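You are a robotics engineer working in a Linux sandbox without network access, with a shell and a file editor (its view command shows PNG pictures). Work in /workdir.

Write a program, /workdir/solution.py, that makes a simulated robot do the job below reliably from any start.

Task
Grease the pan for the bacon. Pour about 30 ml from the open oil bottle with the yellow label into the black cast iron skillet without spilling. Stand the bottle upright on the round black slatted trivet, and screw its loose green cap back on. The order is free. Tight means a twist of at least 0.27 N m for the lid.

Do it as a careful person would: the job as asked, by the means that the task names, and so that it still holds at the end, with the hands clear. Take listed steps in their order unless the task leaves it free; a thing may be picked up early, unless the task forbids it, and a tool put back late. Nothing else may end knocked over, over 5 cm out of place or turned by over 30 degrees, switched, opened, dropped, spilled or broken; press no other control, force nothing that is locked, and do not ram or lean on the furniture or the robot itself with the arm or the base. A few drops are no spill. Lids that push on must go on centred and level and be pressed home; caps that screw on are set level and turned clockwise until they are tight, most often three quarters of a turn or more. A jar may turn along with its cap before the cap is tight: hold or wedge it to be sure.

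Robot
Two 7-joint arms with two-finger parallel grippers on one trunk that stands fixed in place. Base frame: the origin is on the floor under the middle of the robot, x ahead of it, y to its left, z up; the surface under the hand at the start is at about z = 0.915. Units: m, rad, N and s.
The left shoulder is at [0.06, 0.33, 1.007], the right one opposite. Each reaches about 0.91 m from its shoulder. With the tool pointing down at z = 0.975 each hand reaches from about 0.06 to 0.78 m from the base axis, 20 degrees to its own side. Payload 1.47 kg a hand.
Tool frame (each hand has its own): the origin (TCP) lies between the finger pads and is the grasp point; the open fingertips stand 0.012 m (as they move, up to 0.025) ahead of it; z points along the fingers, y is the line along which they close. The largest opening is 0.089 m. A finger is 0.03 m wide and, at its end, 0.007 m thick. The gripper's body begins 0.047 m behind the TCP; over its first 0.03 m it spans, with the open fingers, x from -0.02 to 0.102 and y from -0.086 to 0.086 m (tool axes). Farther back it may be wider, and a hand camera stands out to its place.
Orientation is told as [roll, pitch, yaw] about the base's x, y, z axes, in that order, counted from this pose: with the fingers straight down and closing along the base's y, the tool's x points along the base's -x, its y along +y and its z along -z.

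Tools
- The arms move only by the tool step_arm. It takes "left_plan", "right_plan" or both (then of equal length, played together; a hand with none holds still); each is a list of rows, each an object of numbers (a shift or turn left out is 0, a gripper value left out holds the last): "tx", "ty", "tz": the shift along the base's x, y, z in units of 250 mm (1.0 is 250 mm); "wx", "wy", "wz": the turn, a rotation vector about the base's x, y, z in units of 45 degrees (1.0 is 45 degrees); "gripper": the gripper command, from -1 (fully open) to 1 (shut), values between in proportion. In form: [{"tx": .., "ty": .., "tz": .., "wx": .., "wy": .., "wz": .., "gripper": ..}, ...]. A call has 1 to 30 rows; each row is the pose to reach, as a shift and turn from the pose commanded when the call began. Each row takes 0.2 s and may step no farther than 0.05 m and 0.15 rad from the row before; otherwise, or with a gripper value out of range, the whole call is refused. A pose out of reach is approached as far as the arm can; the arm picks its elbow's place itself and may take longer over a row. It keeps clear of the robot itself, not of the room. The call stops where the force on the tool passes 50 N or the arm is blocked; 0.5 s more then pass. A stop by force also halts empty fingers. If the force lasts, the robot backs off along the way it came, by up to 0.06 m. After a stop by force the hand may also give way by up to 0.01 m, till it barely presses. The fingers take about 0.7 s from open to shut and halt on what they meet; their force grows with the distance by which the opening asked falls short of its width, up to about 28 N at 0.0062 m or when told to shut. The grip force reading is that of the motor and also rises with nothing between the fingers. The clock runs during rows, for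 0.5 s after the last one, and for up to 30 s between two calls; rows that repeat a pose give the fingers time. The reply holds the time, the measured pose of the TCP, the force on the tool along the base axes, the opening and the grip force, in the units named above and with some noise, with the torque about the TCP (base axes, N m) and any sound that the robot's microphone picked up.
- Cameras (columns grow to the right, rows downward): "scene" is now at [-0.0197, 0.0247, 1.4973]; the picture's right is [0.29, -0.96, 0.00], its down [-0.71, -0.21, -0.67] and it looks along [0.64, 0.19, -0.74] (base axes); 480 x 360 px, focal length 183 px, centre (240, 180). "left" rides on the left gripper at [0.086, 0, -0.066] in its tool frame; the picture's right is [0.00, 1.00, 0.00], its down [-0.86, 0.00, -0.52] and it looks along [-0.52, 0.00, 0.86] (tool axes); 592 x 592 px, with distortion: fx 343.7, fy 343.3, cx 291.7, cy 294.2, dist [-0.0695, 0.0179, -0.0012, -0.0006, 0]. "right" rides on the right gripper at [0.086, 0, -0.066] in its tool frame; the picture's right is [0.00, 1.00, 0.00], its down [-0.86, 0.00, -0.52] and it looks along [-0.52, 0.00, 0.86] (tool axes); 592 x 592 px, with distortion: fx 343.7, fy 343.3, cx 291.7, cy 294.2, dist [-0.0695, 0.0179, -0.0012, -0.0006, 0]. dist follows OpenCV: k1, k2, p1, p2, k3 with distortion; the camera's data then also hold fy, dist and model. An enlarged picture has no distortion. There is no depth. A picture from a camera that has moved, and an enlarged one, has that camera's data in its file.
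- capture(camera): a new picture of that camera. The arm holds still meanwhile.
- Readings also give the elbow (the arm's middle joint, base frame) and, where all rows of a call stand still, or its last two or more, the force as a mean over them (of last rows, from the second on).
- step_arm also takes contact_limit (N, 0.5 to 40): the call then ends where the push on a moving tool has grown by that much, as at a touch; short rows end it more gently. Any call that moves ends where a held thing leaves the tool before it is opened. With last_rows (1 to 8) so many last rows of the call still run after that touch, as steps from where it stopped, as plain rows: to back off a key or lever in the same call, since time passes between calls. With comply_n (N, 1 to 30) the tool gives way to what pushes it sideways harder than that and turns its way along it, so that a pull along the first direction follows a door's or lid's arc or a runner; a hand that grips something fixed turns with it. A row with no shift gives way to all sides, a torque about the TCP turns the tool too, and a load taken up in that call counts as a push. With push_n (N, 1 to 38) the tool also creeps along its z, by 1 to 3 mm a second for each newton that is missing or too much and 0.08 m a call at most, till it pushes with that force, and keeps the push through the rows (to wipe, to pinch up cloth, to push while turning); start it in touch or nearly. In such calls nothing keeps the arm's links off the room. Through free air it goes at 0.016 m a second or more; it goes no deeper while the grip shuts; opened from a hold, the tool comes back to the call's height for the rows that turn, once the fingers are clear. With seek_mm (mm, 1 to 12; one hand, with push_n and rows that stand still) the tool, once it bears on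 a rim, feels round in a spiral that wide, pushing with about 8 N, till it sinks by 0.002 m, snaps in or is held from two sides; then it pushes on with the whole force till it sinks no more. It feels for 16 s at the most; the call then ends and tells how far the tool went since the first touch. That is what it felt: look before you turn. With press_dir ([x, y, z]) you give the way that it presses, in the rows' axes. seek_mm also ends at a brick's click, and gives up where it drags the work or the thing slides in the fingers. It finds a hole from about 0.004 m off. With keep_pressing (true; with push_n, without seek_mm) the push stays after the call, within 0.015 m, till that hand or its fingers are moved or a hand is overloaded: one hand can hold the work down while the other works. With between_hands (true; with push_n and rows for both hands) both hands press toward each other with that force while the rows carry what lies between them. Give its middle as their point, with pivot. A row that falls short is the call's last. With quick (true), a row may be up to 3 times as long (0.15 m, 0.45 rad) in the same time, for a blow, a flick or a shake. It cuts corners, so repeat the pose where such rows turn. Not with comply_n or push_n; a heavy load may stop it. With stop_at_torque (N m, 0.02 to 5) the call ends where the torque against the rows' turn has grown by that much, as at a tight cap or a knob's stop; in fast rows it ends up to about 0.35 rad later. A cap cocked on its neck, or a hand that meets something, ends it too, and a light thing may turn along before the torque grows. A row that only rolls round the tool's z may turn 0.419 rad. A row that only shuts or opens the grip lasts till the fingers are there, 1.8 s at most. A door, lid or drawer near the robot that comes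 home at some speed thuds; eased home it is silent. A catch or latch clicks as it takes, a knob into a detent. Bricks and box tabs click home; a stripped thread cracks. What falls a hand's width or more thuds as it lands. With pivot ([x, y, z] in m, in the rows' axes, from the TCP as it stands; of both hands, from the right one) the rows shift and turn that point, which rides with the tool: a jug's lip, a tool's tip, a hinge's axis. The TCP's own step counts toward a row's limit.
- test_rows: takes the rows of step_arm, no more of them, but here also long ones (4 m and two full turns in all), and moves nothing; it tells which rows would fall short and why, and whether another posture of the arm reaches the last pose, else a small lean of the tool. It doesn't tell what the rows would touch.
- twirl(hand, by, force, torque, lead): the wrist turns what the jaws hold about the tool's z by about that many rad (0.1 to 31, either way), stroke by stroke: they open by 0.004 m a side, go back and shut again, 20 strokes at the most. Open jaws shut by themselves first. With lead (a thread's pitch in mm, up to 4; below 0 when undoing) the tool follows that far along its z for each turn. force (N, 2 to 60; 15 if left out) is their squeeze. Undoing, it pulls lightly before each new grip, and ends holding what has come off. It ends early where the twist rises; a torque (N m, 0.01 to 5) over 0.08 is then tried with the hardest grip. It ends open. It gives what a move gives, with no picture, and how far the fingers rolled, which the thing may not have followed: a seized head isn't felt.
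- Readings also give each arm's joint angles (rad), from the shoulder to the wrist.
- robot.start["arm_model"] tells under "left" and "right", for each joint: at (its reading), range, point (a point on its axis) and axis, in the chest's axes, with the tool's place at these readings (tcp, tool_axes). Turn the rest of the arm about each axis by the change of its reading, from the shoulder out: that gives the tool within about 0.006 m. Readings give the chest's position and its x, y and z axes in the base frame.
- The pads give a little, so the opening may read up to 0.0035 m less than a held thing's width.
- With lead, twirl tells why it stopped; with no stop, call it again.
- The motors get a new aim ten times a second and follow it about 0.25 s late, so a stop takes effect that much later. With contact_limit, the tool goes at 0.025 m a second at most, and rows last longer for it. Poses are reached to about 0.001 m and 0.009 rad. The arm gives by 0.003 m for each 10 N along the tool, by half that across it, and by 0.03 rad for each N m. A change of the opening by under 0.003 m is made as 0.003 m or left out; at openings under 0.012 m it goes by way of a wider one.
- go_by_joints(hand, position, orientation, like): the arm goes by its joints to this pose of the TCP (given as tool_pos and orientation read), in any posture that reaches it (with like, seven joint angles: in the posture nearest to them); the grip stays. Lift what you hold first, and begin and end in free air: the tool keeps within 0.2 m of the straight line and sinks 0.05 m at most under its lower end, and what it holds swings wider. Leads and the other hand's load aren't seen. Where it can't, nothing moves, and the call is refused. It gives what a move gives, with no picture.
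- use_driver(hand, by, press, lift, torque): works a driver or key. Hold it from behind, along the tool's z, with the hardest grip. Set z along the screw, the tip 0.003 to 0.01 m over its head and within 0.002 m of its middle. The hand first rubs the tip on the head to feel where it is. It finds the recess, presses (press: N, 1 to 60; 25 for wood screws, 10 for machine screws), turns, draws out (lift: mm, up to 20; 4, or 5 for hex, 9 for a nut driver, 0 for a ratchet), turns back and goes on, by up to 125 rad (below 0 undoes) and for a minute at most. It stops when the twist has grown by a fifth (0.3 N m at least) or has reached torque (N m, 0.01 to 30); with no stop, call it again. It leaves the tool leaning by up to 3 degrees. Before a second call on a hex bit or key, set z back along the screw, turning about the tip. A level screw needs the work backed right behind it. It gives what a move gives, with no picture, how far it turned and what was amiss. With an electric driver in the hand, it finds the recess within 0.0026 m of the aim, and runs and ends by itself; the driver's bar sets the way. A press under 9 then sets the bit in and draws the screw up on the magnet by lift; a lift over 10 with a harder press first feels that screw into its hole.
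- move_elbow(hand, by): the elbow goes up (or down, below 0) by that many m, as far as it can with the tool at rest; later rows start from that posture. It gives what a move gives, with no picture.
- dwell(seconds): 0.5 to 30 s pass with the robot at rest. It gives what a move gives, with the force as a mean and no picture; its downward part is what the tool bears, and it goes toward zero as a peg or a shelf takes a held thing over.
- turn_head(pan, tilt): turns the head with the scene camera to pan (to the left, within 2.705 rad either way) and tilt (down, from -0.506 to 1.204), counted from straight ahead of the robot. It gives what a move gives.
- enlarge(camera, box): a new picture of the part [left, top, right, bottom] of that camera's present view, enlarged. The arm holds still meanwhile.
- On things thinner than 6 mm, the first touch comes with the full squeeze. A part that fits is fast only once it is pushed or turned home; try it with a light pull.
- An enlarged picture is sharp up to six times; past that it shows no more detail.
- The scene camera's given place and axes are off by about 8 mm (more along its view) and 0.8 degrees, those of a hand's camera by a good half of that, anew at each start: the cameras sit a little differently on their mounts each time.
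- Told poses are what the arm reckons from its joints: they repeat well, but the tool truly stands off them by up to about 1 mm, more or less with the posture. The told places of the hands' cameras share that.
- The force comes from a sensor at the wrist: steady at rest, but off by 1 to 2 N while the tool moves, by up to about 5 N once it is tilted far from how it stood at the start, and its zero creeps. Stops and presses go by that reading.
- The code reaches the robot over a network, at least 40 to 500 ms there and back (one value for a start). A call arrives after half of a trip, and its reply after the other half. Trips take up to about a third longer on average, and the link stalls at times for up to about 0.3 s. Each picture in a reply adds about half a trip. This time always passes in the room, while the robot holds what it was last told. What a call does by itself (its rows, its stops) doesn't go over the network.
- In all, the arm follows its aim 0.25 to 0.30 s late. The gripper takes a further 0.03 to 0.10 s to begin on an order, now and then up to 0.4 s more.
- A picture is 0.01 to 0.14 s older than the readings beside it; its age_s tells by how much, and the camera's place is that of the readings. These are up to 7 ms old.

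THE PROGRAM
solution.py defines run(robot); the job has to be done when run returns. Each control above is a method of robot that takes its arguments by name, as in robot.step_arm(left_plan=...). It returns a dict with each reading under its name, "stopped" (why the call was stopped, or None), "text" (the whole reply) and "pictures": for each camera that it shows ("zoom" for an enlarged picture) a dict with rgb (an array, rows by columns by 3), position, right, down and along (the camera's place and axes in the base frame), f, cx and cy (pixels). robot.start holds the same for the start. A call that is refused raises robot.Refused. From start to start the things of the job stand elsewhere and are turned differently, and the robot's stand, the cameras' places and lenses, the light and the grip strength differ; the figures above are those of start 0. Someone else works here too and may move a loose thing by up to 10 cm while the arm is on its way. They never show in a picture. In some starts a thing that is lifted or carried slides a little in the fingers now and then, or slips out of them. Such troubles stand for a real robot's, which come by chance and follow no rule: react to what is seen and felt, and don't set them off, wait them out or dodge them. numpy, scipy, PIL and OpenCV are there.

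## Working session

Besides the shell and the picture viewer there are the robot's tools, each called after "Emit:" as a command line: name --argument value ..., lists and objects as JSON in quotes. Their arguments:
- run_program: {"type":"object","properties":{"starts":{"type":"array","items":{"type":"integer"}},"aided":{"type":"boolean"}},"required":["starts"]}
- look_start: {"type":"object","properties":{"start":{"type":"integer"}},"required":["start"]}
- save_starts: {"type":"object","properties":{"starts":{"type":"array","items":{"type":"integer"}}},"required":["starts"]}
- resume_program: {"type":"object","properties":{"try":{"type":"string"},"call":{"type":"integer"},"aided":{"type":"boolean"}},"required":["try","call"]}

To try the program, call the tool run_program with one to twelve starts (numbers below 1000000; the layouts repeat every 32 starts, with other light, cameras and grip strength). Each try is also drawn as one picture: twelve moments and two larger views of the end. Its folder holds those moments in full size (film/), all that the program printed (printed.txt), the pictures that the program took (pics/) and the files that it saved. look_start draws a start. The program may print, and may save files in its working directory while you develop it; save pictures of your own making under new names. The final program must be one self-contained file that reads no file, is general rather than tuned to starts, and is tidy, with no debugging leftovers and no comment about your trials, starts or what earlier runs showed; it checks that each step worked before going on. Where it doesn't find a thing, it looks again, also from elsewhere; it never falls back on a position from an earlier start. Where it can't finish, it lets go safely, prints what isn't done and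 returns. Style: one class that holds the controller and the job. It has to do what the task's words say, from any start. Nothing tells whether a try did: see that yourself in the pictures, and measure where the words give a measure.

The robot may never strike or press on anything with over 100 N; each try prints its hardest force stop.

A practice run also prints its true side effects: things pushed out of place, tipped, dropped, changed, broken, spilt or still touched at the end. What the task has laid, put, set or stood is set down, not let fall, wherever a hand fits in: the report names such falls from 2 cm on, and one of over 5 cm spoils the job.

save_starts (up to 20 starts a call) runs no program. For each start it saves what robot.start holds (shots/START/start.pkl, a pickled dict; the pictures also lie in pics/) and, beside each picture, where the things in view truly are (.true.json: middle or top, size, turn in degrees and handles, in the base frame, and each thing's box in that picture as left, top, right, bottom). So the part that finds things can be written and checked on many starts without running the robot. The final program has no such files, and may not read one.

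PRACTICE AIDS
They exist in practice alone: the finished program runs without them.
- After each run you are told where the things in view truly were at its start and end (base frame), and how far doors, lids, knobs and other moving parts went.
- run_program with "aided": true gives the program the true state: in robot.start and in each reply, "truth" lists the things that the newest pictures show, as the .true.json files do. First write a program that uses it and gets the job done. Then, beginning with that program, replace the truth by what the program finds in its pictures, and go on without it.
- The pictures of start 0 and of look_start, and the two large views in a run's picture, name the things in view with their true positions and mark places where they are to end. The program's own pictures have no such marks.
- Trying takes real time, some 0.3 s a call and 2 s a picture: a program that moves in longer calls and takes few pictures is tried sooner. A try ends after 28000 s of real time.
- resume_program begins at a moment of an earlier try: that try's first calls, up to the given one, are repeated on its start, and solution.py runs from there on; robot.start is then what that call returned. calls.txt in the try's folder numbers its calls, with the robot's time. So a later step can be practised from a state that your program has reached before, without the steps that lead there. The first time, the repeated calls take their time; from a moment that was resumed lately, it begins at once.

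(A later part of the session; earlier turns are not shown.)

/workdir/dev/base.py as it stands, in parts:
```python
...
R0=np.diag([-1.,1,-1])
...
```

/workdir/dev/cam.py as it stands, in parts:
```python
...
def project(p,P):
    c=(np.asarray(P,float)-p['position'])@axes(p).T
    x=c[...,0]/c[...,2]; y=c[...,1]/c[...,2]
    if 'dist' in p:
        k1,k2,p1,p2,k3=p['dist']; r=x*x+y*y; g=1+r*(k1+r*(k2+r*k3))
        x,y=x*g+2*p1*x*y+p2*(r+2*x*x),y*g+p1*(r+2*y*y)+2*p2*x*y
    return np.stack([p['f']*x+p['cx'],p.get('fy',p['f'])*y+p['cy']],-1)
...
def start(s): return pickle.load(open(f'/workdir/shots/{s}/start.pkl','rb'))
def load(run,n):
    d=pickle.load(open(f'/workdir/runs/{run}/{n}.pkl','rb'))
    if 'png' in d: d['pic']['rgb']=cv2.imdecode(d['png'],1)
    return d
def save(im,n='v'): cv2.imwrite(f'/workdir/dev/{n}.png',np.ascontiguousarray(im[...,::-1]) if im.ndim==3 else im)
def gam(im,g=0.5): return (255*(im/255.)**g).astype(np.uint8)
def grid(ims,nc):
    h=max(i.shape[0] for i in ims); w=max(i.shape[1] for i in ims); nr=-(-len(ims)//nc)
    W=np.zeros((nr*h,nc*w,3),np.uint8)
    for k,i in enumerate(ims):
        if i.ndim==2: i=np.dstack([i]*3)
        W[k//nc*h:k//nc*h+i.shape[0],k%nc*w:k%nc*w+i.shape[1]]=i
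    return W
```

Emit:
run_program --starts '[3,6,7,9,14,16,23,26,28,29,30]' --aided true

```text
start 3: the program ran to its end; ended at 24 s after 17 calls; force stops 0; side effects: none; picture: runs/018_start3/film.png
truly, at the start (base frame, m): sunflower oil bottle middle [0.503, -0.021, 1.051], turned 144.0 degrees; cast iron skillet middle [0.859, -0.027, 0.954], turned -10.0 degrees; trivet top [0.47, -0.261, 0.933], turned 134.0 degrees; lid middle [0.36, 0.07, 0.924], turned -90.0 degrees; trivet middle [0.47, -0.261, 0.924], turned 134.0 degrees
truly, at the end (base frame, m): sunflower oil bottle middle [0.503, -0.021, 1.051], turned 144.0 degrees; cast iron skillet middle [0.859, -0.027, 0.954], turned -10.0 degrees; trivet top [0.47, -0.261, 0.933], turned 134.0 degrees; trivet middle [0.47, -0.261, 0.924], turned 134.0 degrees; lid middle [0.36, 0.07, 0.924], turned -90.0 degrees; bacon rasher middle [0.908, 0.289, 0.991]; bacon rasher middle [0.908, 0.301, 0.99]; bacon rasher middle [0.91, 0.313, 0.988]; white bacon plate middle [0.903, 0.329, 0.984], turned -90.0 degrees; bacon rasher middle [0.911, 0.324, 0.983]; bacon rasher middle [0.896, 0.377, 0.986]; bacon rasher middle [0.9, 0.37, 0.982]; disposer button middle [0.578, -0.392, 0.933], slid to -0.0 (shut 0.0, open 0.006); walnut chopping board middle [0.878, 0.451, 0.943], turned -91.0 degrees; sealed bacon pack middle [0.797, 0.542, 0.981]; soap spout collar middle [0.584, -0.496, 1.031], turned to 0.0 degrees (shut 0.0, open 60.0)
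truly, parts that move: soap pump slides from 0 (shut) to 14 (open) mm: -0 at the start, -0 to -0 on the way, -0 at the end; soap spout collar turns from 0 (shut) to 60 (open) degrees: 0 at the start, 0 to 0 on the way, 0 at the end; disposer button slides from 0 (shut) to 6 (open) mm: -0 at the start, -0 to -0 on the way, -0 at the end
110 48 [-0.11  0.28 -0.11  1.51  1.42  1.23 -1.72] [0.191, 0.351, 1.2742]

start 6: the program ran to its end; ended at 23 s after 19 calls; force stops 0; side effects: none; picture: runs/018_start6/film.png
truly, at the start (base frame, m): sunflower oil bottle middle [0.345, 0.198, 1.051], turned 50.0 degrees; cast iron skillet middle [0.936, -0.054, 0.954], turned -7.0 degrees; trivet top [0.486, -0.058, 0.933], turned 87.0 degrees; soap pump middle [0.584, -0.562, 1.053], slid to -0.0 (shut 0.0, open 0.014); disposer button middle [0.578, -0.442, 0.933], slid to -0.0 (shut 0.0, open 0.006); trivet middle [0.486, -0.058, 0.924], turned 87.0 degrees; lid middle [0.36, 0.02, 0.924], turned -90.0 degrees
truly, at the end (base frame, m): sunflower oil bottle middle [0.345, 0.198, 1.051], turned 50.0 degrees; cast iron skillet middle [0.936, -0.054, 0.954], turned -7.0 degrees; trivet top [0.486, -0.058, 0.933], turned 87.0 degrees; trivet middle [0.486, -0.058, 0.924], turned 87.0 degrees; bacon rasher middle [0.908, 0.239, 0.991]; bacon rasher middle [0.908, 0.251, 0.99]; bacon rasher middle [0.91, 0.263, 0.988]; white bacon plate middle [0.903, 0.279, 0.984], turned -90.0 degrees; bacon rasher middle [0.911, 0.274, 0.983]; bacon rasher middle [0.896, 0.327, 0.986]; bacon rasher middle [0.899, 0.32, 0.982]; walnut chopping board middle [0.878, 0.401, 0.943], turned -91.0 degrees; pepper mill middle [0.4, 0.45, 1.005], turned -90.0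 degrees; sealed bacon pack middle [0.797, 0.492, 0.981]; hob plus key middle [1.105, 0.09, 0.922], slid to -0.0 (shut 0.0, open 0.002)
truly, parts that move: soap pump slides from 0 (shut) to 14 (open) mm: -0 at the start, -0 to -0 on the way, -0 at the end; disposer button slides from 0 (shut) to 6 (open) mm: -0 at the start, -0 to -0 on the way, -0 at the end; hob plus key slides from 0 (shut) to 2 (open) mm: -0 at the start, -0 to -0 on the way, -0 at the end
110 48 [-0.14  0.58  0.02  1.11  1.35  1.15 -1.59] [0.2618, 0.3571, 1.2241]

start 7: the program ran to its end; ended at 28 s after 19 calls; force stops 0; side effects: none; picture: runs/018_start7/film.png
truly, at the start (base frame, m): sunflower oil bottle middle [0.475, 0.147, 1.051], turned 15.0 degrees; cast iron skillet middle [0.858, -0.124, 0.954], turned -1.0 degrees; trivet top [0.398, -0.422, 0.933], turned -141.0 degrees; lid middle [0.36, -0.03, 0.924], turned -90.0 degrees; pepper mill middle [0.4, 0.4, 1.005], turned -90.0 degrees
truly, at the end (base frame, m): sunflower oil bottle middle [0.475, 0.147, 1.051], turned 15.0 degrees; cast iron skillet middle [0.858, -0.124, 0.954], turned -1.0 degrees; trivet top [0.398, -0.422, 0.933], turned -141.0 degrees; lid middle [0.36, -0.03, 0.924], turned -90.0 degrees; bacon rasher middle [0.908, 0.189, 0.991]; bacon rasher middle [0.908, 0.201, 0.99]; bacon rasher middle [0.91, 0.213, 0.988]; white bacon plate middle [0.903, 0.229, 0.984], turned -90.0 degrees; bacon rasher middle [0.911, 0.224, 0.983]; bacon rasher middle [0.896, 0.277, 0.986]; bacon rasher middle [0.9, 0.27, 0.982]; pepper mill middle [0.4, 0.4, 1.005], turned -90.0 degrees; walnut chopping board middle [0.878, 0.351, 0.943], turned -91.0 degrees; sealed bacon pack middle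 [0.797, 0.442, 0.981]
110 48 [ 0.04  0.24 -0.03  1.57  1.44  1.   -1.71] [0.1809, 0.327, 1.2789]

start 9: the program ran to its end; ended at 19 s after 14 calls; force stops 0; side effects: none; picture: runs/018_start9/film.png
truly, at the start (base frame, m): sunflower oil bottle middle [0.44, 0.027, 1.051], turned -122.0 degrees; cast iron skillet middle [0.759, -0.081, 0.954], turned -14.0 degrees; trivet top [0.33, -0.187, 0.933], turned -110.0 degrees; trivet middle [0.33, -0.187, 0.924], turned -110.0 degrees; lid middle [0.31, 0.02, 0.924], turned -90.0 degrees
truly, at the end (base frame, m): sunflower oil bottle middle [0.44, 0.027, 1.051], turned -122.0 degrees; cast iron skillet middle [0.759, -0.081, 0.954], turned -14.0 degrees; trivet top [0.33, -0.187, 0.933], turned -110.0 degrees; lid middle [0.31, 0.02, 0.924], turned -90.0 degrees; trivet middle [0.33, -0.187, 0.924], turned -110.0 degrees
truly, parts that move: soap pump slides from 0 (shut) to 14 (open) mm: -0 at the start, -0 to -0 on the way, -0 at the end; disposer button slides from 0 (shut) to 6 (open) mm: -0 at the start, -0 to -0 on the way, -0 at the end
   left hand out of reach, approached as far as the arm can: row 12 (row 12: the arm is stretched; short by 0.004 m and 0.017 rad)
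 19.2 p [0.4357, 0.0367, 1.2696] q [0.653, 0.506, 0.042, 0.368, -0.031, 2.271, -0.899] el [0.2079, 0.214, 1.2381] F [-0.2, -0.1, 0.0] T [0.01, -0.02, 0.0] w 0.0887 0.0
ERR RuntimeError('short')

start 14: the program ran to its end; ended at 31 s after 19 calls; force stops 0; side effects: none; picture: runs/018_start14/film.png
truly, at the start (base frame, m): sunflower oil bottle middle [0.487, 0.303, 1.051], turned 130.0 degrees; cast iron skillet middle [0.758, -0.141, 0.954], turned 9.0 degrees; trivet top [0.384, -0.24, 0.933], turned -96.0 degrees; lid middle [0.36, -0.03, 0.924], turned -90.0 degrees; pepper mill middle [0.4, 0.4, 1.005], turned -90.0 degrees; trivet middle [0.384, -0.24, 0.924], turned -96.0 degrees
truly, at the end (base frame, m): sunflower oil bottle middle [0.487, 0.303, 1.051], turned 130.0 degrees; cast iron skillet middle [0.758, -0.141, 0.954], turned 9.0 degrees; trivet top [0.384, -0.24, 0.933], turned -96.0 degrees; pepper mill middle [0.4, 0.4, 1.005], turned -90.0 degrees; lid middle [0.36, -0.03, 0.924], turned -90.0 degrees; bacon rasher middle [0.908, 0.189, 0.991]; bacon rasher middle [0.908, 0.201, 0.99]; bacon rasher middle [0.91, 0.213, 0.988]; white bacon plate middle [0.903, 0.229, 0.984], turned -90.0 degrees; bacon rasher middle [0.911, 0.224, 0.983]; bacon rasher middle [0.896, 0.277, 0.986]; bacon rasher middle [0.9, 0.27, 0.982]; sealed bacon pack middle [0.797, 0.442, 0.981]; walnut chopping board middle [0.878, 0.351, 0.943], turned -91.0 degrees
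110 48 [ 0.13 -0.1  -0.03  1.97  1.49  0.92 -1.76] [0.084, 0.3291, 1.304]

start 16: the program ran to its end; ended at 28 s after 19 calls; force stops 0; side effects: none; picture: runs/018_start16/film.png
truly, at the start (base frame, m): sunflower oil bottle middle [0.42, 0.202, 1.051], turned 29.0 degrees; cast iron skillet middle [0.665, -0.07, 0.954], turned -91.0 degrees; trivet top [0.349, -0.177, 0.933], turned -84.0 degrees; trivet middle [0.349, -0.177, 0.924], turned -84.0 degrees; lid middle [0.31, 0.02, 0.924], turned -90.0 degrees; pepper mill middle [0.35, 0.45, 1.005], turned -90.0 degrees
truly, at the end (base frame, m): sunflower oil bottle middle [0.42, 0.202, 1.051], turned 29.0 degrees; cast iron skillet middle [0.665, -0.07, 0.954], turned -91.0 degrees; lid middle [0.31, 0.02, 0.924], turned -90.0 degrees; trivet middle [0.349, -0.177, 0.924], turned -84.0 degrees; pepper mill middle [0.35, 0.45, 1.005], turned -90.0 degrees; bacon rasher middle [0.846, 0.327, 0.986]; bacon rasher middle [0.858, 0.239, 0.991]; bacon rasher middle [0.858, 0.251, 0.99]; white bacon plate middle [0.853, 0.279, 0.984], turned -90.0 degrees; bacon rasher middle [0.86, 0.263, 0.988]; bacon rasher middle [0.849, 0.32, 0.982]; bacon rasher middle [0.861, 0.274, 0.983]; sealed bacon pack middle [0.747, 0.492, 0.981]; walnut chopping board middle [0.828, 0.401, 0.943], turned -91.0 degrees
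truly, parts that move: soap pump slides from 0 (shut) to 14 (open) mm: -0 at the start, -0 to -0 on the way, -0 at the end; disposer button slides from 0 (shut) to 6 (open) mm: -0 at the start, -0 to -0 on the way, -0 at the end
110 48 [-0.18 -0.2  -0.08  2.06  1.39  1.25 -1.81] [0.0529, 0.333, 1.3052]

start 23: the program ran to its end; ended at 20 s after 17 calls; force stops 0; side effects: none; picture: runs/018_start23/film.png
truly, at the start (base frame, m): sunflower oil bottle middle [0.54, 0.043, 1.051], turned 120.0 degrees; cast iron skillet middle [0.843, -0.084, 0.954], turned -171.0 degrees; trivet top [0.446, -0.243, 0.933], turned 89.0 degrees; lid middle [0.36, 0.02, 0.924], turned -90.0 degrees; trivet middle [0.446, -0.243, 0.924], turned 89.0 degrees
truly, at the end (base frame, m): sunflower oil bottle middle [0.54, 0.043, 1.051], turned 120.0 degrees; cast iron skillet middle [0.843, -0.084, 0.954], turned -171.0 degrees; lid middle [0.36, 0.02, 0.924], turned -90.0 degrees; trivet middle [0.446, -0.243, 0.924], turned 89.0 degrees; bacon rasher middle [0.908, 0.239, 0.991]; bacon rasher middle [0.908, 0.251, 0.99]; bacon rasher middle [0.91, 0.263, 0.988]; white bacon plate middle [0.903, 0.279, 0.984], turned -90.0 degrees; bacon rasher middle [0.911, 0.274, 0.983]; bacon rasher middle [0.896, 0.327, 0.986]; bacon rasher middle [0.9, 0.32, 0.982]; walnut chopping board middle [0.878, 0.401, 0.943], turned -91.0 degrees; sealed bacon pack middle [0.797, 0.492, 0.981]; disposer button middle [0.578, -0.442, 0.933], slid to -0.0 (shut 0.0, open 0.006); hob plus key middle [1.105, 0.09, 0.922], slid to -0.0 (shut 0.0, open 0.002); hob minus key middle [1.105, 0.045, 0.922], slid to -0.0 (shut 0.0, open 0.002)
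truly, parts that move: soap pump slides from 0 (shut) to 14 (open) mm: -0 at the start, -0 to -0 on the way, -0 at the end; soap spout collar turns from 0 (shut) to 60 (open) degrees: 0 at the start, 0 to 0 on the way, 0 at the end; disposer button slides from 0 (shut) to 6 (open) mm: -0 at the start, -0 to -0 on the way, -0 at the end; hob plus key slides from 0 (shut) to 2 (open) mm: -0 at the start, -0 to -0 on the way, -0 at the end; hob minus key slides from 0 (shut) to 2 (open) mm: -0 at the start, -0 to -0 on the way, -0 at the end
110 48 [-0.17  0.59  0.18  1.09  1.24  1.06 -1.55] [0.2651, 0.3571, 1.221]

start 26: the program ran to its end; ended at 33 s after 19 calls; force stops 0; side effects: none; picture: runs/018_start26/film.png
truly, at the start (base frame, m): sunflower oil bottle middle [0.482, 0.348, 1.051], turned 34.0 degrees; cast iron skillet middle [0.772, 0.0, 0.954], turned 39.0 degrees; trivet top [0.321, -0.307, 0.933], turned 80.0 degrees; lid middle [0.31, 0.02, 0.924], turned -90.0 degrees; pepper mill middle [0.35, 0.45, 1.005], turned -90.0 degrees; trivet middle [0.321, -0.307, 0.924], turned 80.0 degrees
truly, at the end (base frame, m): sunflower oil bottle middle [0.482, 0.348, 1.051], turned 34.0 degrees; cast iron skillet middle [0.772, 0.0, 0.954], turned 39.0 degrees; trivet top [0.321, -0.307, 0.933], turned 80.0 degrees; pepper mill middle [0.35, 0.45, 1.005], turned -90.0 degrees; bacon rasher middle [0.858, 0.239, 0.991]; bacon rasher middle [0.858, 0.251, 0.99]; white bacon plate middle [0.853, 0.279, 0.984], turned -90.0 degrees; bacon rasher middle [0.86, 0.263, 0.988]; bacon rasher middle [0.846, 0.327, 0.986]; lid middle [0.31, 0.02, 0.924], turned -90.0 degrees; bacon rasher middle [0.861, 0.274, 0.983]; bacon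 rasher middle [0.85, 0.32, 0.982]; sealed bacon pack middle [0.747, 0.492, 0.981]; walnut chopping board middle [0.828, 0.401, 0.943], turned -91.0 degrees
truly, parts that move: soap pump slides from 0 (shut) to 14 (open) mm: -0 at the start, -0 to -0 on the way, -0 at the end; disposer button slides from 0 (shut) to 6 (open) mm: -0 at the start, -0 to -0 on the way, -0 at the end
110 48 [ 0.24  0.01 -0.45  1.84  1.42  1.2  -1.79] [0.1152, 0.3399, 1.2991]

start 28: the program ran to its end; ended at 23 s after 19 calls; force stops 0; side effects: none; picture: runs/018_start28/film.png
truly, at the start (base frame, m): sunflower oil bottle middle [0.254, 0.13, 1.051], turned 45.0 degrees; cast iron skillet middle [0.777, -0.034, 0.954], turned 175.0 degrees; trivet top [0.414, -0.207, 0.933], turned -97.0 degrees; lid middle [0.31, 0.02, 0.924], turned -90.0 degrees; trivet middle [0.414, -0.207, 0.924], turned -97.0 degrees; pepper mill middle [0.35, 0.45, 1.005], turned -90.0 degrees
truly, at the end (base frame, m): sunflower oil bottle middle [0.254, 0.13, 1.051], turned 45.0 degrees; cast iron skillet middle [0.777, -0.034, 0.954], turned 175.0 degrees; lid middle [0.31, 0.02, 0.924], turned -90.0 degrees; bacon rasher middle [0.858, 0.239, 0.991]; bacon rasher middle [0.858, 0.251, 0.99]; bacon rasher middle [0.86, 0.263, 0.988]; white bacon plate middle [0.853, 0.279, 0.984], turned -90.0 degrees; bacon rasher middle [0.861, 0.274, 0.983]; bacon rasher middle [0.846, 0.327, 0.986]; bacon rasher middle [0.85, 0.32, 0.982]; trivet middle [0.414, -0.207, 0.924], turned -97.0 degrees; walnut chopping board middle [0.828, 0.401, 0.943], turned -91.0 degrees; sealed bacon pack middle [0.747, 0.492, 0.981]; pepper mill middle [0.35, 0.45, 1.005], turned -90.0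 degrees
truly, parts that move: soap pump slides from 0 (shut) to 14 (open) mm: -0 at the start, -0 to -0 on the way, -0 at the end; disposer button slides from 0 (shut) to 6 (open) mm: -0 at the start, -0 to -0 on the way, -0 at the end
110 48 [-0.12  0.34 -0.04  1.45  1.4   1.18 -1.7 ] [0.2041, 0.3501, 1.267]

start 29: the program ran to its end; ended at 25 s after 19 calls; force stops 0; side effects: none; picture: runs/018_start29/film.png
truly, at the start (base frame, m): sunflower oil bottle middle [0.429, 0.018, 1.051], turned -144.0 degrees; cast iron skillet middle [0.772, -0.05, 0.954], turned 39.0 degrees; trivet top [0.324, -0.288, 0.933], turned -156.0 degrees; trivet middle [0.324, -0.288, 0.924], turned -156.0 degrees; lid middle [0.31, -0.03, 0.924], turned -90.0 degrees; pepper mill middle [0.35, 0.4, 1.005], turned -90.0 degrees
truly, at the end (base frame, m): sunflower oil bottle middle [0.429, 0.018, 1.051], turned -144.0 degrees; cast iron skillet middle [0.772, -0.05, 0.954], turned 39.0 degrees; trivet top [0.324, -0.288, 0.933], turned -156.0 degrees; lid middle [0.31, -0.03, 0.924], turned -90.0 degrees; trivet middle [0.324, -0.288, 0.924], turned -156.0 degrees; bacon rasher middle [0.858, 0.189, 0.991]; bacon rasher middle [0.858, 0.201, 0.99]; white bacon plate middle [0.853, 0.229, 0.984], turned -90.0 degrees; bacon rasher middle [0.86, 0.213, 0.988]; bacon rasher middle [0.846, 0.277, 0.986]; bacon rasher middle [0.861, 0.224, 0.983]; bacon rasher middle [0.85, 0.27, 0.982]; sealed bacon pack middle [0.747, 0.442, 0.981]; walnut chopping board middle [0.828, 0.351, 0.943], turned -91.0 degrees; pepper mill middle [0.35, 0.4, 1.005], turned -90.0 degrees; disposer button middle [0.528, -0.492, 0.933], slid to -0.0 (shut 0.0, open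 0.006)
truly, parts that move: disposer button slides from 0 (shut) to 6 (open) mm: -0 at the start, -0 to -0 on the way, -0 at the end
110 48 [-0.13 -0.01  0.05  1.87  1.44  1.09 -1.77] [0.109, 0.3339, 1.3009]

start 30: the program ran to its end; ended at 29 s after 19 calls; force stops 0; side effects: none; picture: runs/018_start30/film.png
truly, at the start (base frame, m): sunflower oil bottle middle [0.427, 0.16, 1.051], turned 177.0 degrees; cast iron skillet middle [0.955, -0.213, 0.954], turned -6.0 degrees; trivet top [0.54, -0.236, 0.933], turned -162.0 degrees; lid middle [0.51, -0.08, 0.924], turned -90.0 degrees
truly, at the end (base frame, m): sunflower oil bottle middle [0.427, 0.16, 1.051], turned 177.0 degrees; cast iron skillet middle [0.955, -0.213, 0.954], turned -6.0 degrees; pepper mill middle [0.55, 0.35, 1.005], turned -90.0 degrees; bacon rasher middle [1.058, 0.139, 0.991]; bacon rasher middle [1.058, 0.15, 0.99]; bacon rasher middle [1.06, 0.163, 0.988]; white bacon plate middle [1.053, 0.179, 0.984], turned -90.0 degrees; trivet middle [0.54, -0.236, 0.924], turned -162.0 degrees; bacon rasher middle [1.061, 0.173, 0.983]; bacon rasher middle [1.046, 0.227, 0.986]; walnut chopping board middle [1.028, 0.301, 0.943], turned -91.0 degrees; sealed bacon pack middle [0.947, 0.392, 0.981]
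110 48 [ 0.12  0.68  0.08  0.96  1.26  0.87 -1.46] [0.284, 0.3, 1.201]
```

```bash
cd /workdir; mv runs/017_start8 runs/018_start8; cd dev; python3 - <<'E'
from cam import *
S=[3,6,7,8,9,14,16,23,26,28,29,30]
save(grid([load('018_start%d'%s,'head')['pic']['rgb'][60:300] for s in S],3))
save(grid([load('018_start%d'%s,'t_bottle')['pic']['rgb'] for s in S],4),'m0')
E
```

```text
(no output)
```

View /workdir/dev/v.png

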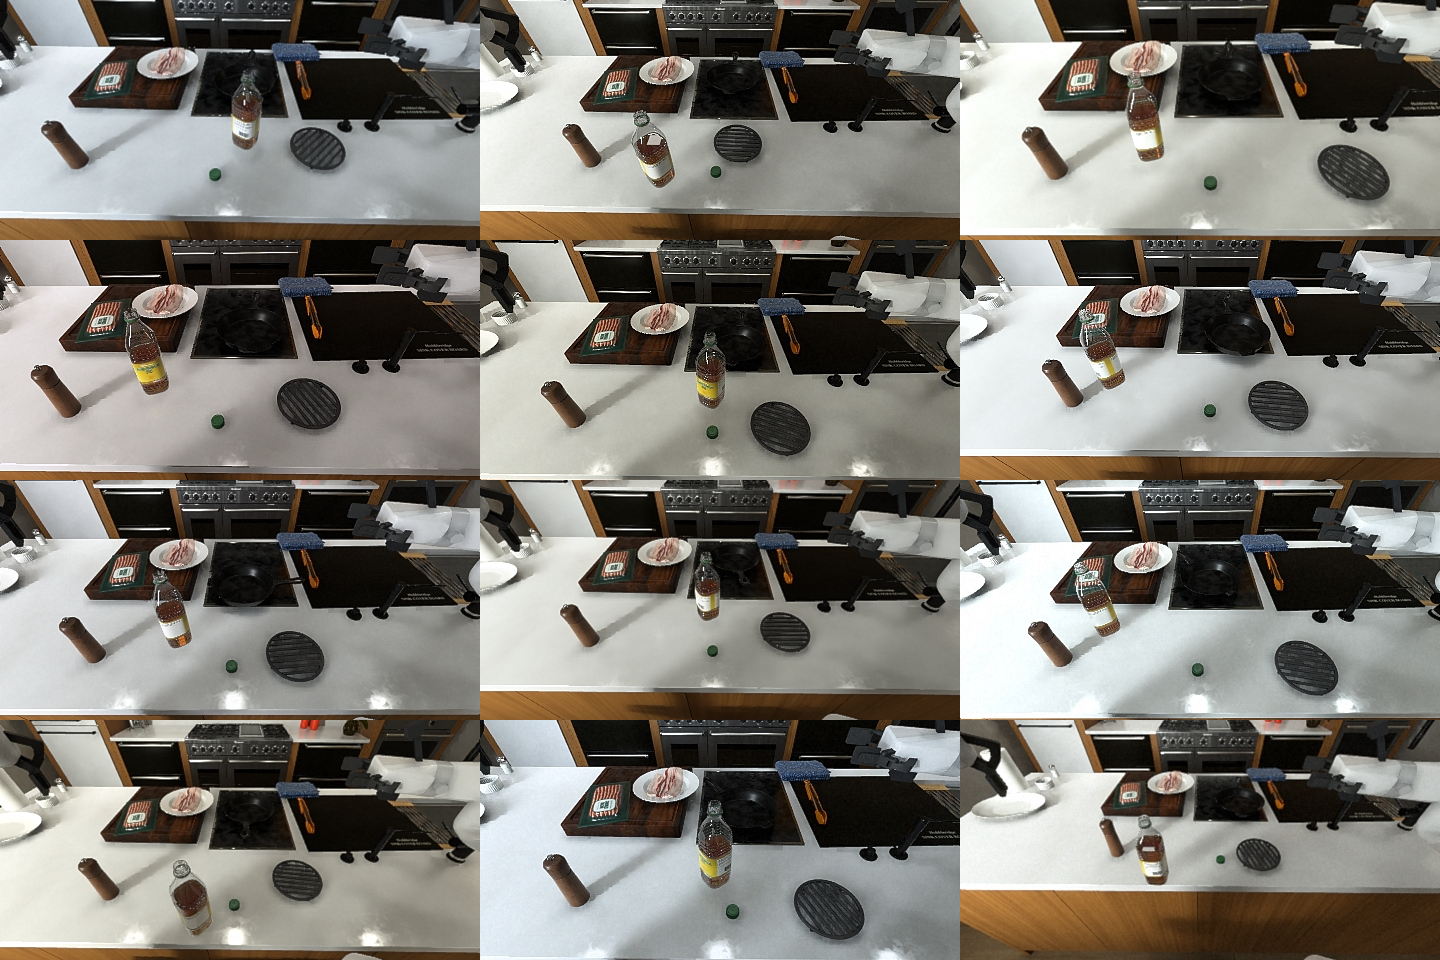

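View /workdir/dev/m0.png

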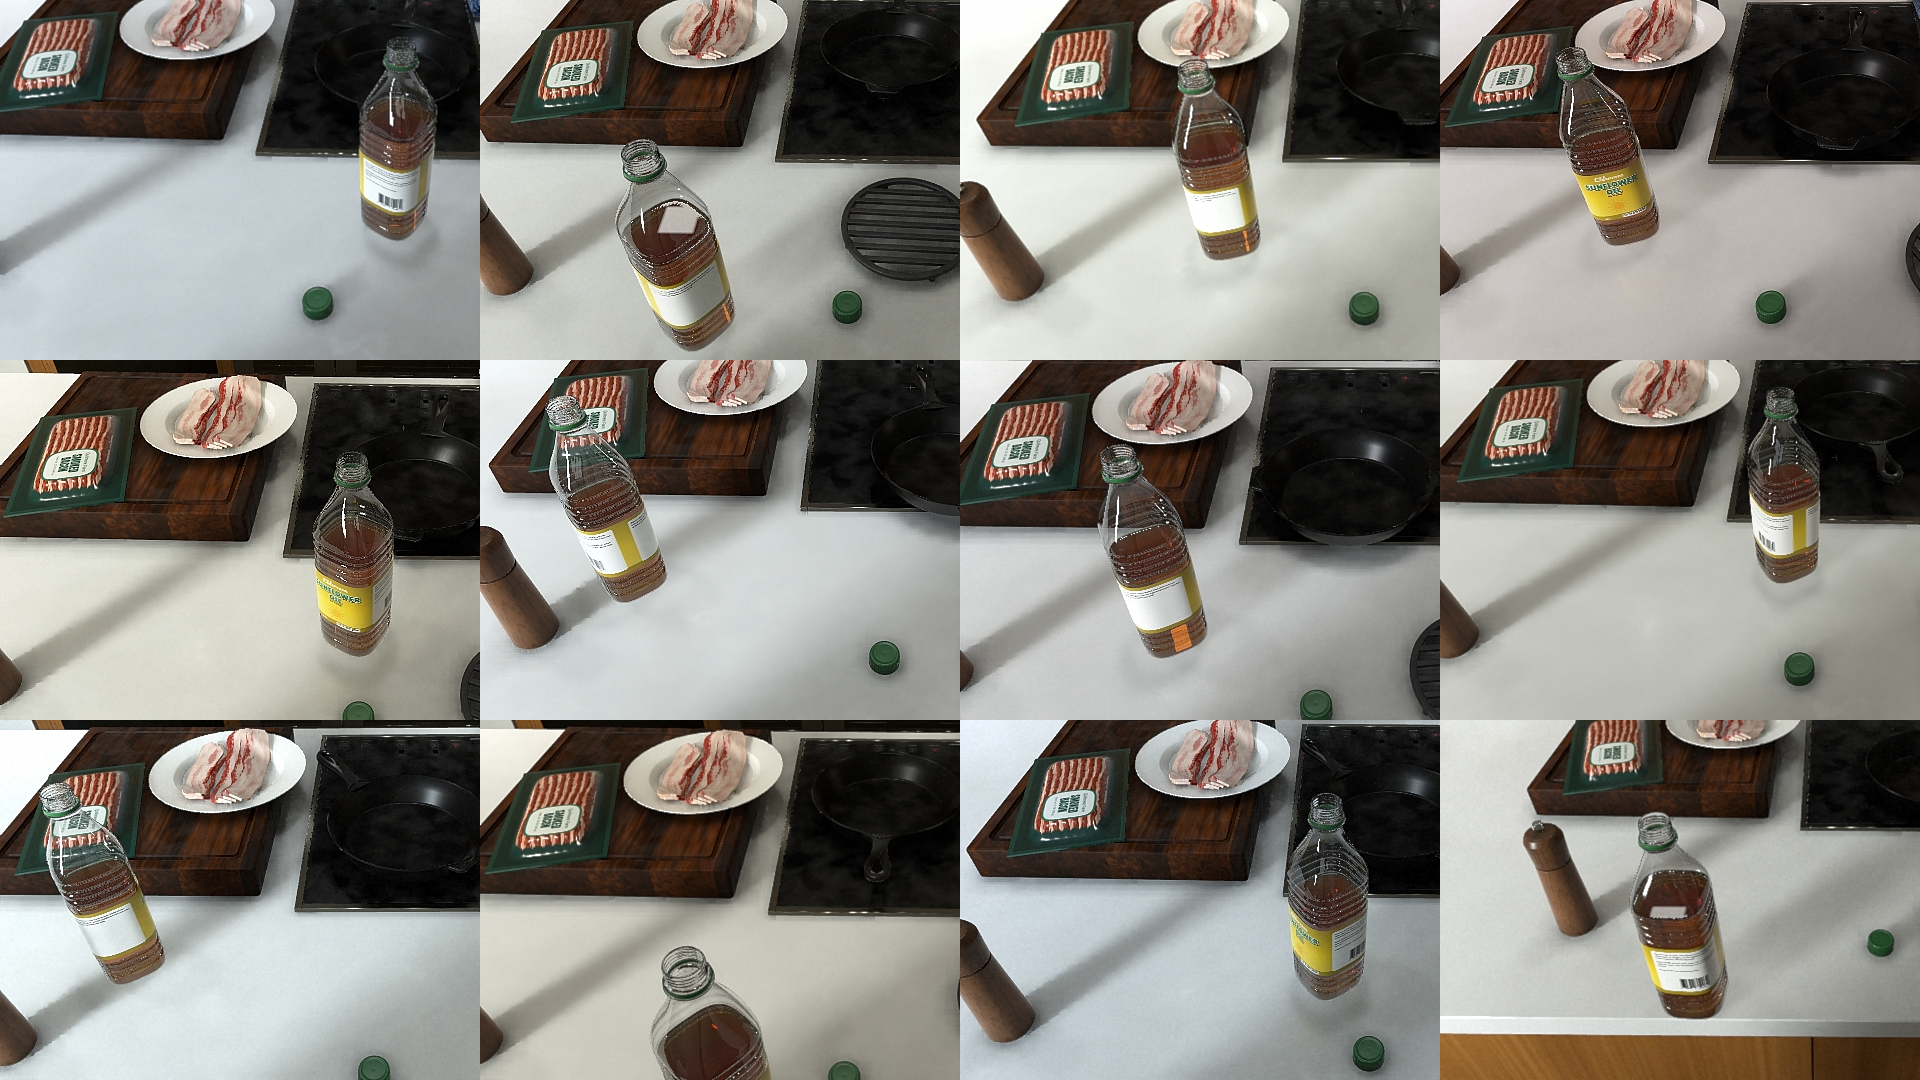

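```bash
cd /workdir/dev; python3 - <<'E'
from cam import *
a=load('012_start1','s2_0')['pic']['rgb']; 
im=cv2.resize(gam(a[360:592,0:232],0.5),None,fx=4,fy=4,interpolation=cv2.INTER_CUBIC)
for k in range(0,232,20):
    cv2.putText(im,str(k),(4*k,12),0,0.4,(255,0,0)); cv2.putText(im,str(360+k),(0,4*k+4),0,0.4,(255,0,0))
S=[3,6,7,8,9,14,16,23,26,28,29,30]; rs=[]
for s in S:
    d=load('018_start%d'%s,'s1'); t=[t for t in d['truth'] if 'bottle' in t['name']][0]; u,v=project(d['pic'],np.r_[t['centre'][:2],1.168]).astype(int)
    rs.append(cv2.resize(d['pic']['rgb'][v-50:v+50,u-50:u+50],(232,232),interpolation=cv2.INTER_CUBIC))
save(np.hstack([im,grid(rs,3)]))
E
```

```text
(no output)
```

View /workdir/dev/v.png

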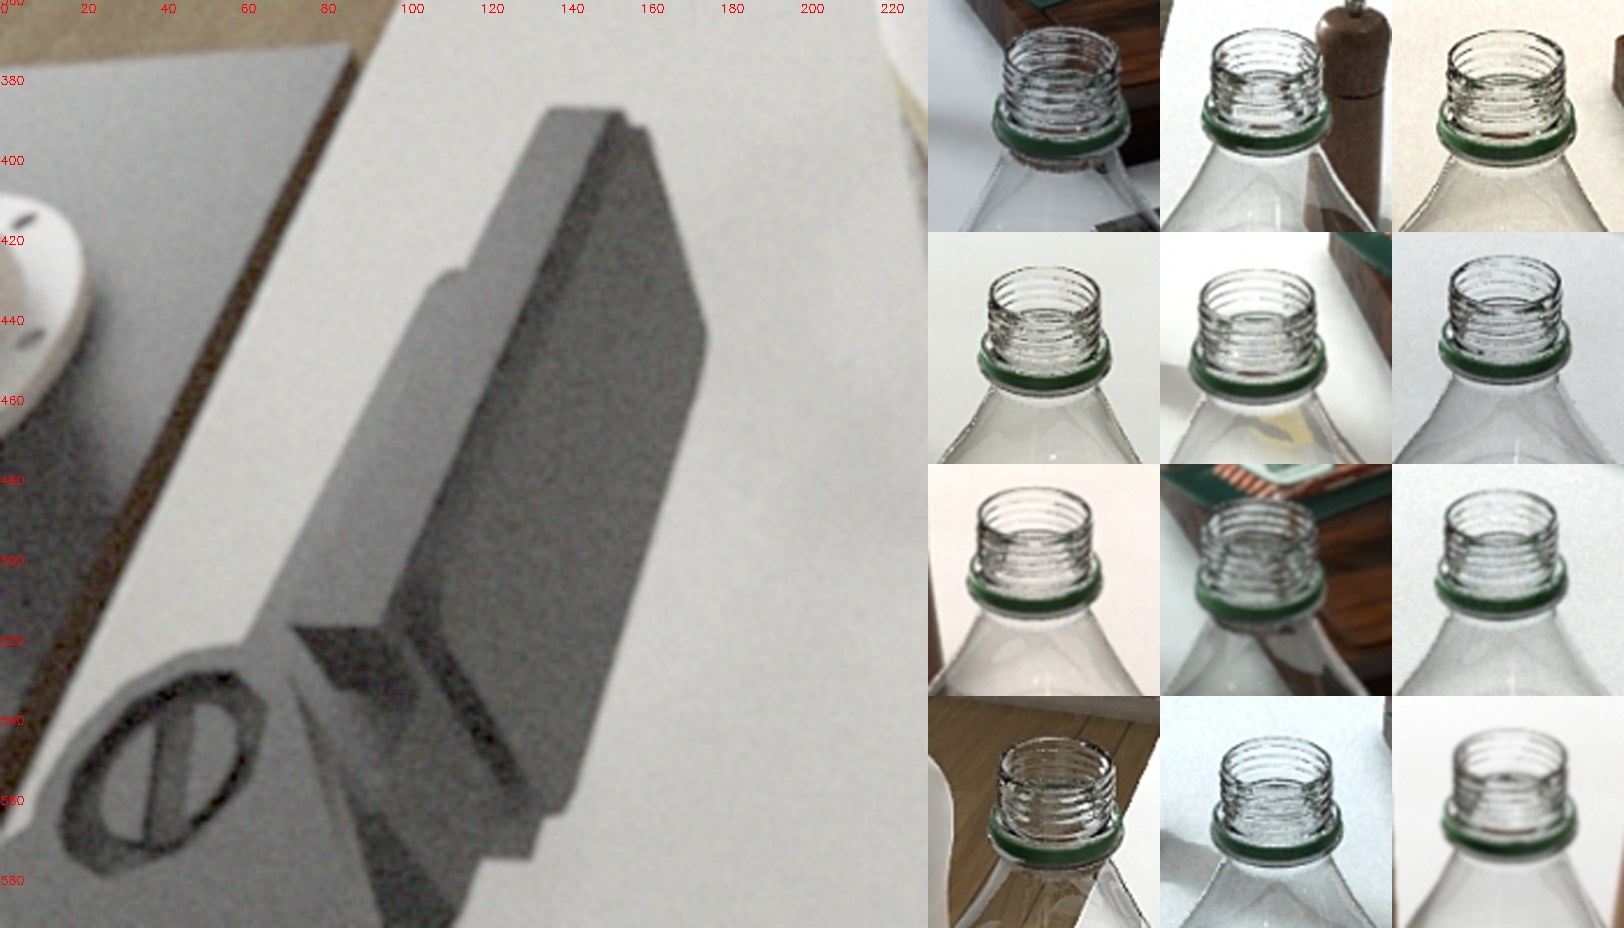

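```bash
cd /workdir/dev; cat > see.py <<'E'
import numpy as np, cv2
from cam import project, ray, onplane, load, start, save, grid, gam, warp
from scipy.spatial.transform import Rotation as Rot
Z=np.array([0,0,1.]); R0=np.diag([-1.,1,-1])
S=[3,6,7,8,9,14,16,23,26,28,29,30]
def thing(d,n):
    t=[t for t in d['truth'] if n in t['name'] and 'centre' in t]
    if not t: return None
    t=t[0]; c=np.array(t['centre'])
    if n=='skillet': a=np.radians(t['yaw']); c=c-0.05*np.array([np.cos(a),np.sin(a),0])
    return c
def pose(st,h): return np.array(st[h+'_tool_pos']),Rot.from_euler('xyz',st[h+'_orientation']).as_matrix()@R0
def logs(v,blur): return np.log(cv2.GaussianBlur(v['rgb'].astype(np.float32),(0,0),blur)+12).transpose(2,0,1)
def green(v,blur=1): r,g,b=logs(v,blur); return np.clip(g-np.maximum(r,b),0,0.5)
def sample(v,im,P):
    uv=project(v,P).astype(np.float32); n=len(uv)
    return np.concatenate([cv2.remap(im,a[...,0],a[...,1],cv2.INTER_LINEAR) for a in np.array_split(uv,n//20000+1)])
def lattice(centre,span,step):
    ax=[np.arange(-round(s/step),round(s/step)+1)*step for s in span]
    return np.asarray(centre)+np.stack(np.meshgrid(*ax,indexing='ij'),-1).reshape(-1,3)
def search(score,centre,span,step):
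    for _ in range(3):
        P=lattice(centre,span,step); s=score(P); centre=P[s.argmax()]; span=step*(np.array(span)>0); step/=4
    return centre,float(s.max())
def arc(r,z,angles): return np.stack([r*np.cos(angles),r*np.sin(angles),np.full_like(angles,z)],-1)
def finger_model(half=0.0444,xt=0.015,xb=-0.015,zt=0.012,th=0.0075,zp=0.012):
    E=[((xt,half+th,zt-0.001),(xt,half+th,zt-0.014),(0,1,0)),((xt,half+0.002,zt),(xt,half+th-0.001,zt),(0.7,0,0.7)),
       ((xt-0.002,half,zp),(xb+0.002,half,zp),(0,-0.9,0.4)),((xb,half,zp-0.003),(xb,half,zp-0.045),(-0.4,-0.9,0))]
    P=np.concatenate([np.linspace(a,b,10) for a,b,n in E]); N=np.repeat([n for a,b,n in E],10,0)
    m=[1,-1,1]; return np.r_[P,P*m],np.r_[N,N*m]
def fit_fingers(v,gray,p,R,model):
    P,N=model; im=cv2.GaussianBlur(gray.astype(np.float32),(0,0),1.5)
    def score(C):
        f=lambda Q: sample(v,im,p+(Q[None]-C[:,None])@R.T)
        return (f(P+0.0008*N)-f(P-0.0008*N)).mean(1)
    return search(score,np.zeros(3),[0.0105]*3,0.0015)
E
python3 - <<'E'
import warnings; warnings.filterwarnings('ignore')
from see import *
from scipy.optimize import minimize
import time
D=[(load('018_start%d'%s,'s2'),load('018_start%d'%s,'s1')) for s in S]
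def ev(x,show=False):
    m=finger_model(*x); tot=0; O=[]
    for d,d1 in D:
        v=d['pic']; p,R=pose(d['st'],'right'); g=np.maximum(v['rgb'].mean(2),d1['pic']['rgb'].mean(2))
        P,N=m; im=cv2.GaussianBlur(g.astype(np.float32),(0,0),1.5)
        def score(C):
            f=lambda Q: sample(v,im,p+(Q[None]-C[:,None])@R.T)
            return (f(P+0.0008*N)-f(P-0.0008*N)).mean(1)
        o,s=search(score,d.get('o',np.zeros(3)),[0.003 if 'o' in d else 0.0105]*3,0.0015); d['o']=o; tot+=s; O.append(o)
        if show: print(o*1000,round(s))
    if show: print('mean',np.mean(O,0)*1000)
    return -tot/len(D)
t=time.time(); print(ev([0.0444,0.015,-0.015,0.012,0.0075,0.012],True),time.time()-t)
f=lambda y: ev([0.0444,0.015,y[0]/1000,y[1]/1000,y[2]/1000,0.012])
r=minimize(f,[-15,12,7.5],method='Nelder-Mead',options=dict(maxfev=80,initial_simplex=[[-15,12,7.5],[-14,12,7.5],[-15,13,7.5],[-15,12,8.5]])); print(r.x,r.fun)
y=r.x; ev([0.0444,0.015,y[0]/1000,y[1]/1000,y[2]/1000,0.012],True)
E
```

```text
[-1.0312 -5.0625  3.8438] 79
[ 4.6875  3.1875 -7.875 ] 102
[-2.8125  1.2188  6.2812] 131
[ 2.625  -0.1875 -1.6875] 100
[-0.6562  6.2812  5.8125] 109
[ 1.5938  0.6562 -5.0625] 106
[-1.6875  2.4375  0.8438] 122
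[ 3.8438  5.5312 -3.5625] 86
[ 0.5625  1.7812 -2.4375] 103
[ 2.1562 -3.      3.375 ] 76
[ 4.4062  0.375  -2.0625] 109
[-0.5625 -1.125   4.3125] 73
mean [1.0938 1.0078 0.1484]
-99.72253926595052 1.1844069957733154
[-13.7272  12.4764   8.0319] -101.35765775044759
[-0.2813 -5.0625  3.6562] 82
[ 5.4375  3.1875 -8.1562] 104
[-2.0625  1.2188  6.0938] 132
[ 3.375  -0.1875 -1.875 ] 101
[0.0937 6.2812 5.625 ] 111
[ 2.3438  0.6562 -5.3438] 108
[-1.0313  2.4375  0.6563] 124
[ 4.5938  5.5312 -3.75  ] 88
[ 1.2188  1.7812 -2.625 ] 104
[ 2.8125 -2.9062  3.4688] 78
[ 5.1563  0.375  -2.3438] 111
[ 0.2812 -1.125   3.9375] 75
mean [ 1.8281  1.0156 -0.0547]
```

```bash
cd /workdir/dev; cat >> see.py <<'E'
def ring_score(v,im,r=0.0178,h=0.002):
    def score(C):
        d=v['position']-C.mean(0); a=np.arctan2(d[1],d[0])+np.linspace(-1.65,1.65,21)
        f=lambda Q: sample(v,im,C[:,None]+Q)
        on=(f(arc(r,-h,a))+f(arc(r,0,a))+f(arc(r,h,a)))/3
        return (on-(f(arc(r+0.004,-0.005,a))+f(arc(r-0.004,0.006,a)))/2).mean(1)
    return score
def calib(ds,h,model):
    g=np.max([d['pic']['rgb'].mean(2) for d in ds],0); d=ds[0]; p,R=pose(d['st'],h)
    return fit_fingers(d['pic'],g,p,R,model)
def fixed(d,h,o):
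    v=dict(d['pic']); v['position']=v['position']+pose(d['st'],h)[1]@o; return v
E
python3 - <<'E'
import warnings; warnings.filterwarnings('ignore')
from see import *
import os
np.set_printoptions(precision=1)
m=finger_model(0.0444,0.0145,-0.0142,0.0125,0.008,0.012)
A=[]
for s in S:
    run='018_start%d'%s; d=load(run,'s1'); o,sc=calib([d,load(run,'s2')],'right',m); A.append((s,d,fixed(d,'right',o),'right'))
for s in S:
    run='018_start%d'%s
    if not os.path.exists('../runs/%s/n1.pkl'%run): continue
    d=load(run,'n1'); st=start(s); ds=[d,dict(pic=st['pictures']['left'])]; o,sc=calib(ds,'left',m); A.append((s,d,fixed(d,'left',o),'left')); print(s,o*1000,sc)
for r in (0.017,0.0175,0.018,0.0185):
  for h in (0.001,0.002):
    out=[]
    for s,d,v,hand in A:
        c=thing(d,'bottle'); im=green(v,0.8); P,sc=search(ring_score(v,im,r,h),np.r_[c[:2],1.166],[0.012,0.012,0],0.002); out.append(np.r_[(P-c)@pose(d['st'],hand)[1]*1000,sc*100])
    out=np.array(out); print(r,h,'right lat,depth,score',out[:12,1:].mean(0),out[:12,1:3].std(0),'left x,y',out[12:,[0,1,3]].mean(0),out[12:,:2].std(0))
print(out)
E
```

```text
6 [ 8.8  5.5 -1.4] 82.86507415771484
7 [-8.2 -0.5  3.3] 98.32051086425781
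8 [-0.9  2.2 -0.9] 124.0900650024414
14 [ 0.6 -4.2  0.7] 130.17483520507812
16 [-3.3 -0.7  3.2] 58.62096405029297
26 [-1.3 -2.2  4.1] 98.40147399902344
28 [-3.1  4.3  7.3] 114.47636413574219
29 [-3.2  0.1 -1.5] 38.09858322143555
30 [2.5 3.9 1.6] 138.32186889648438
0.017 0.001 right lat,depth,score [-0.3  5.9 22.8] [0.5 1.1] left x,y [-0.4 -0.1 14.9] [1.  0.4]
0.017 0.002 right lat,depth,score [-0.3  5.4 17.5] [0.6 1.3] left x,y [-0.4 -0.1 13.2] [1.  0.4]
0.0175 0.001 right lat,depth,score [-0.4  6.6 22.7] [0.5 1.1] left x,y [-1.1 -0.2 15.9] [1.  0.4]
0.0175 0.002 right lat,depth,score [-0.3  6.5 17.2] [0.5 1.1] left x,y [-1.1 -0.2 14.1] [1.  0.4]
0.018 0.001 right lat,depth,score [-0.5  7.4 22.2] [0.5 1.1] left x,y [-1.7 -0.3 16. ] [1.  0.4]
0.018 0.002 right lat,depth,score [-0.4  7.8 16.8] [0.5 1. ] left x,y [-1.7 -0.3 14.2] [1.  0.4]
0.0185 0.001 right lat,depth,score [-0.5  8.1 21.1] [0.5 1.2] left x,y [-2.3 -0.3 14.9] [1.  0.4]
0.0185 0.002 right lat,depth,score [-0.4  8.6 16. ] [0.5 1.1] left x,y [-2.4 -0.3 13.2] [1.  0.4]
[[ 115.    -0.2    9.4   16.3]
 [ 115.    -0.2   10.    16.5]
 [ 115.    -0.7    7.9   18.1]
 [ 115.    -0.5    7.    17.5]
 [ 115.    -0.6    7.5   16.4]
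 [ 115.    -0.8    9.3   17.5]
 [ 115.    -0.     8.7   14.4]
 [ 114.9    0.6    8.4   16. ]
 [ 115.    -0.8    8.5   14.2]
 [ 115.    -0.     8.4   18.9]
 [ 115.    -0.7    7.5   12. ]
 [ 115.    -1.4   10.9   14. ]
 [  -3.2    0.2 -115.    14.5]
 [  -2.9   -0.7 -115.    12.9]
 [  -3.1   -0.8 -115.    12. ]
 [  -2.6    0.2 -115.    10.6]
 [  -2.     0.2 -115.    14.7]
 [  -1.9   -0.4 -115.    11.4]
 [  -0.2   -0.8 -115.    16.8]
 [  -3.6   -0.  -115.    12.5]
 [  -1.7   -0.4 -115.    13.2]]
```

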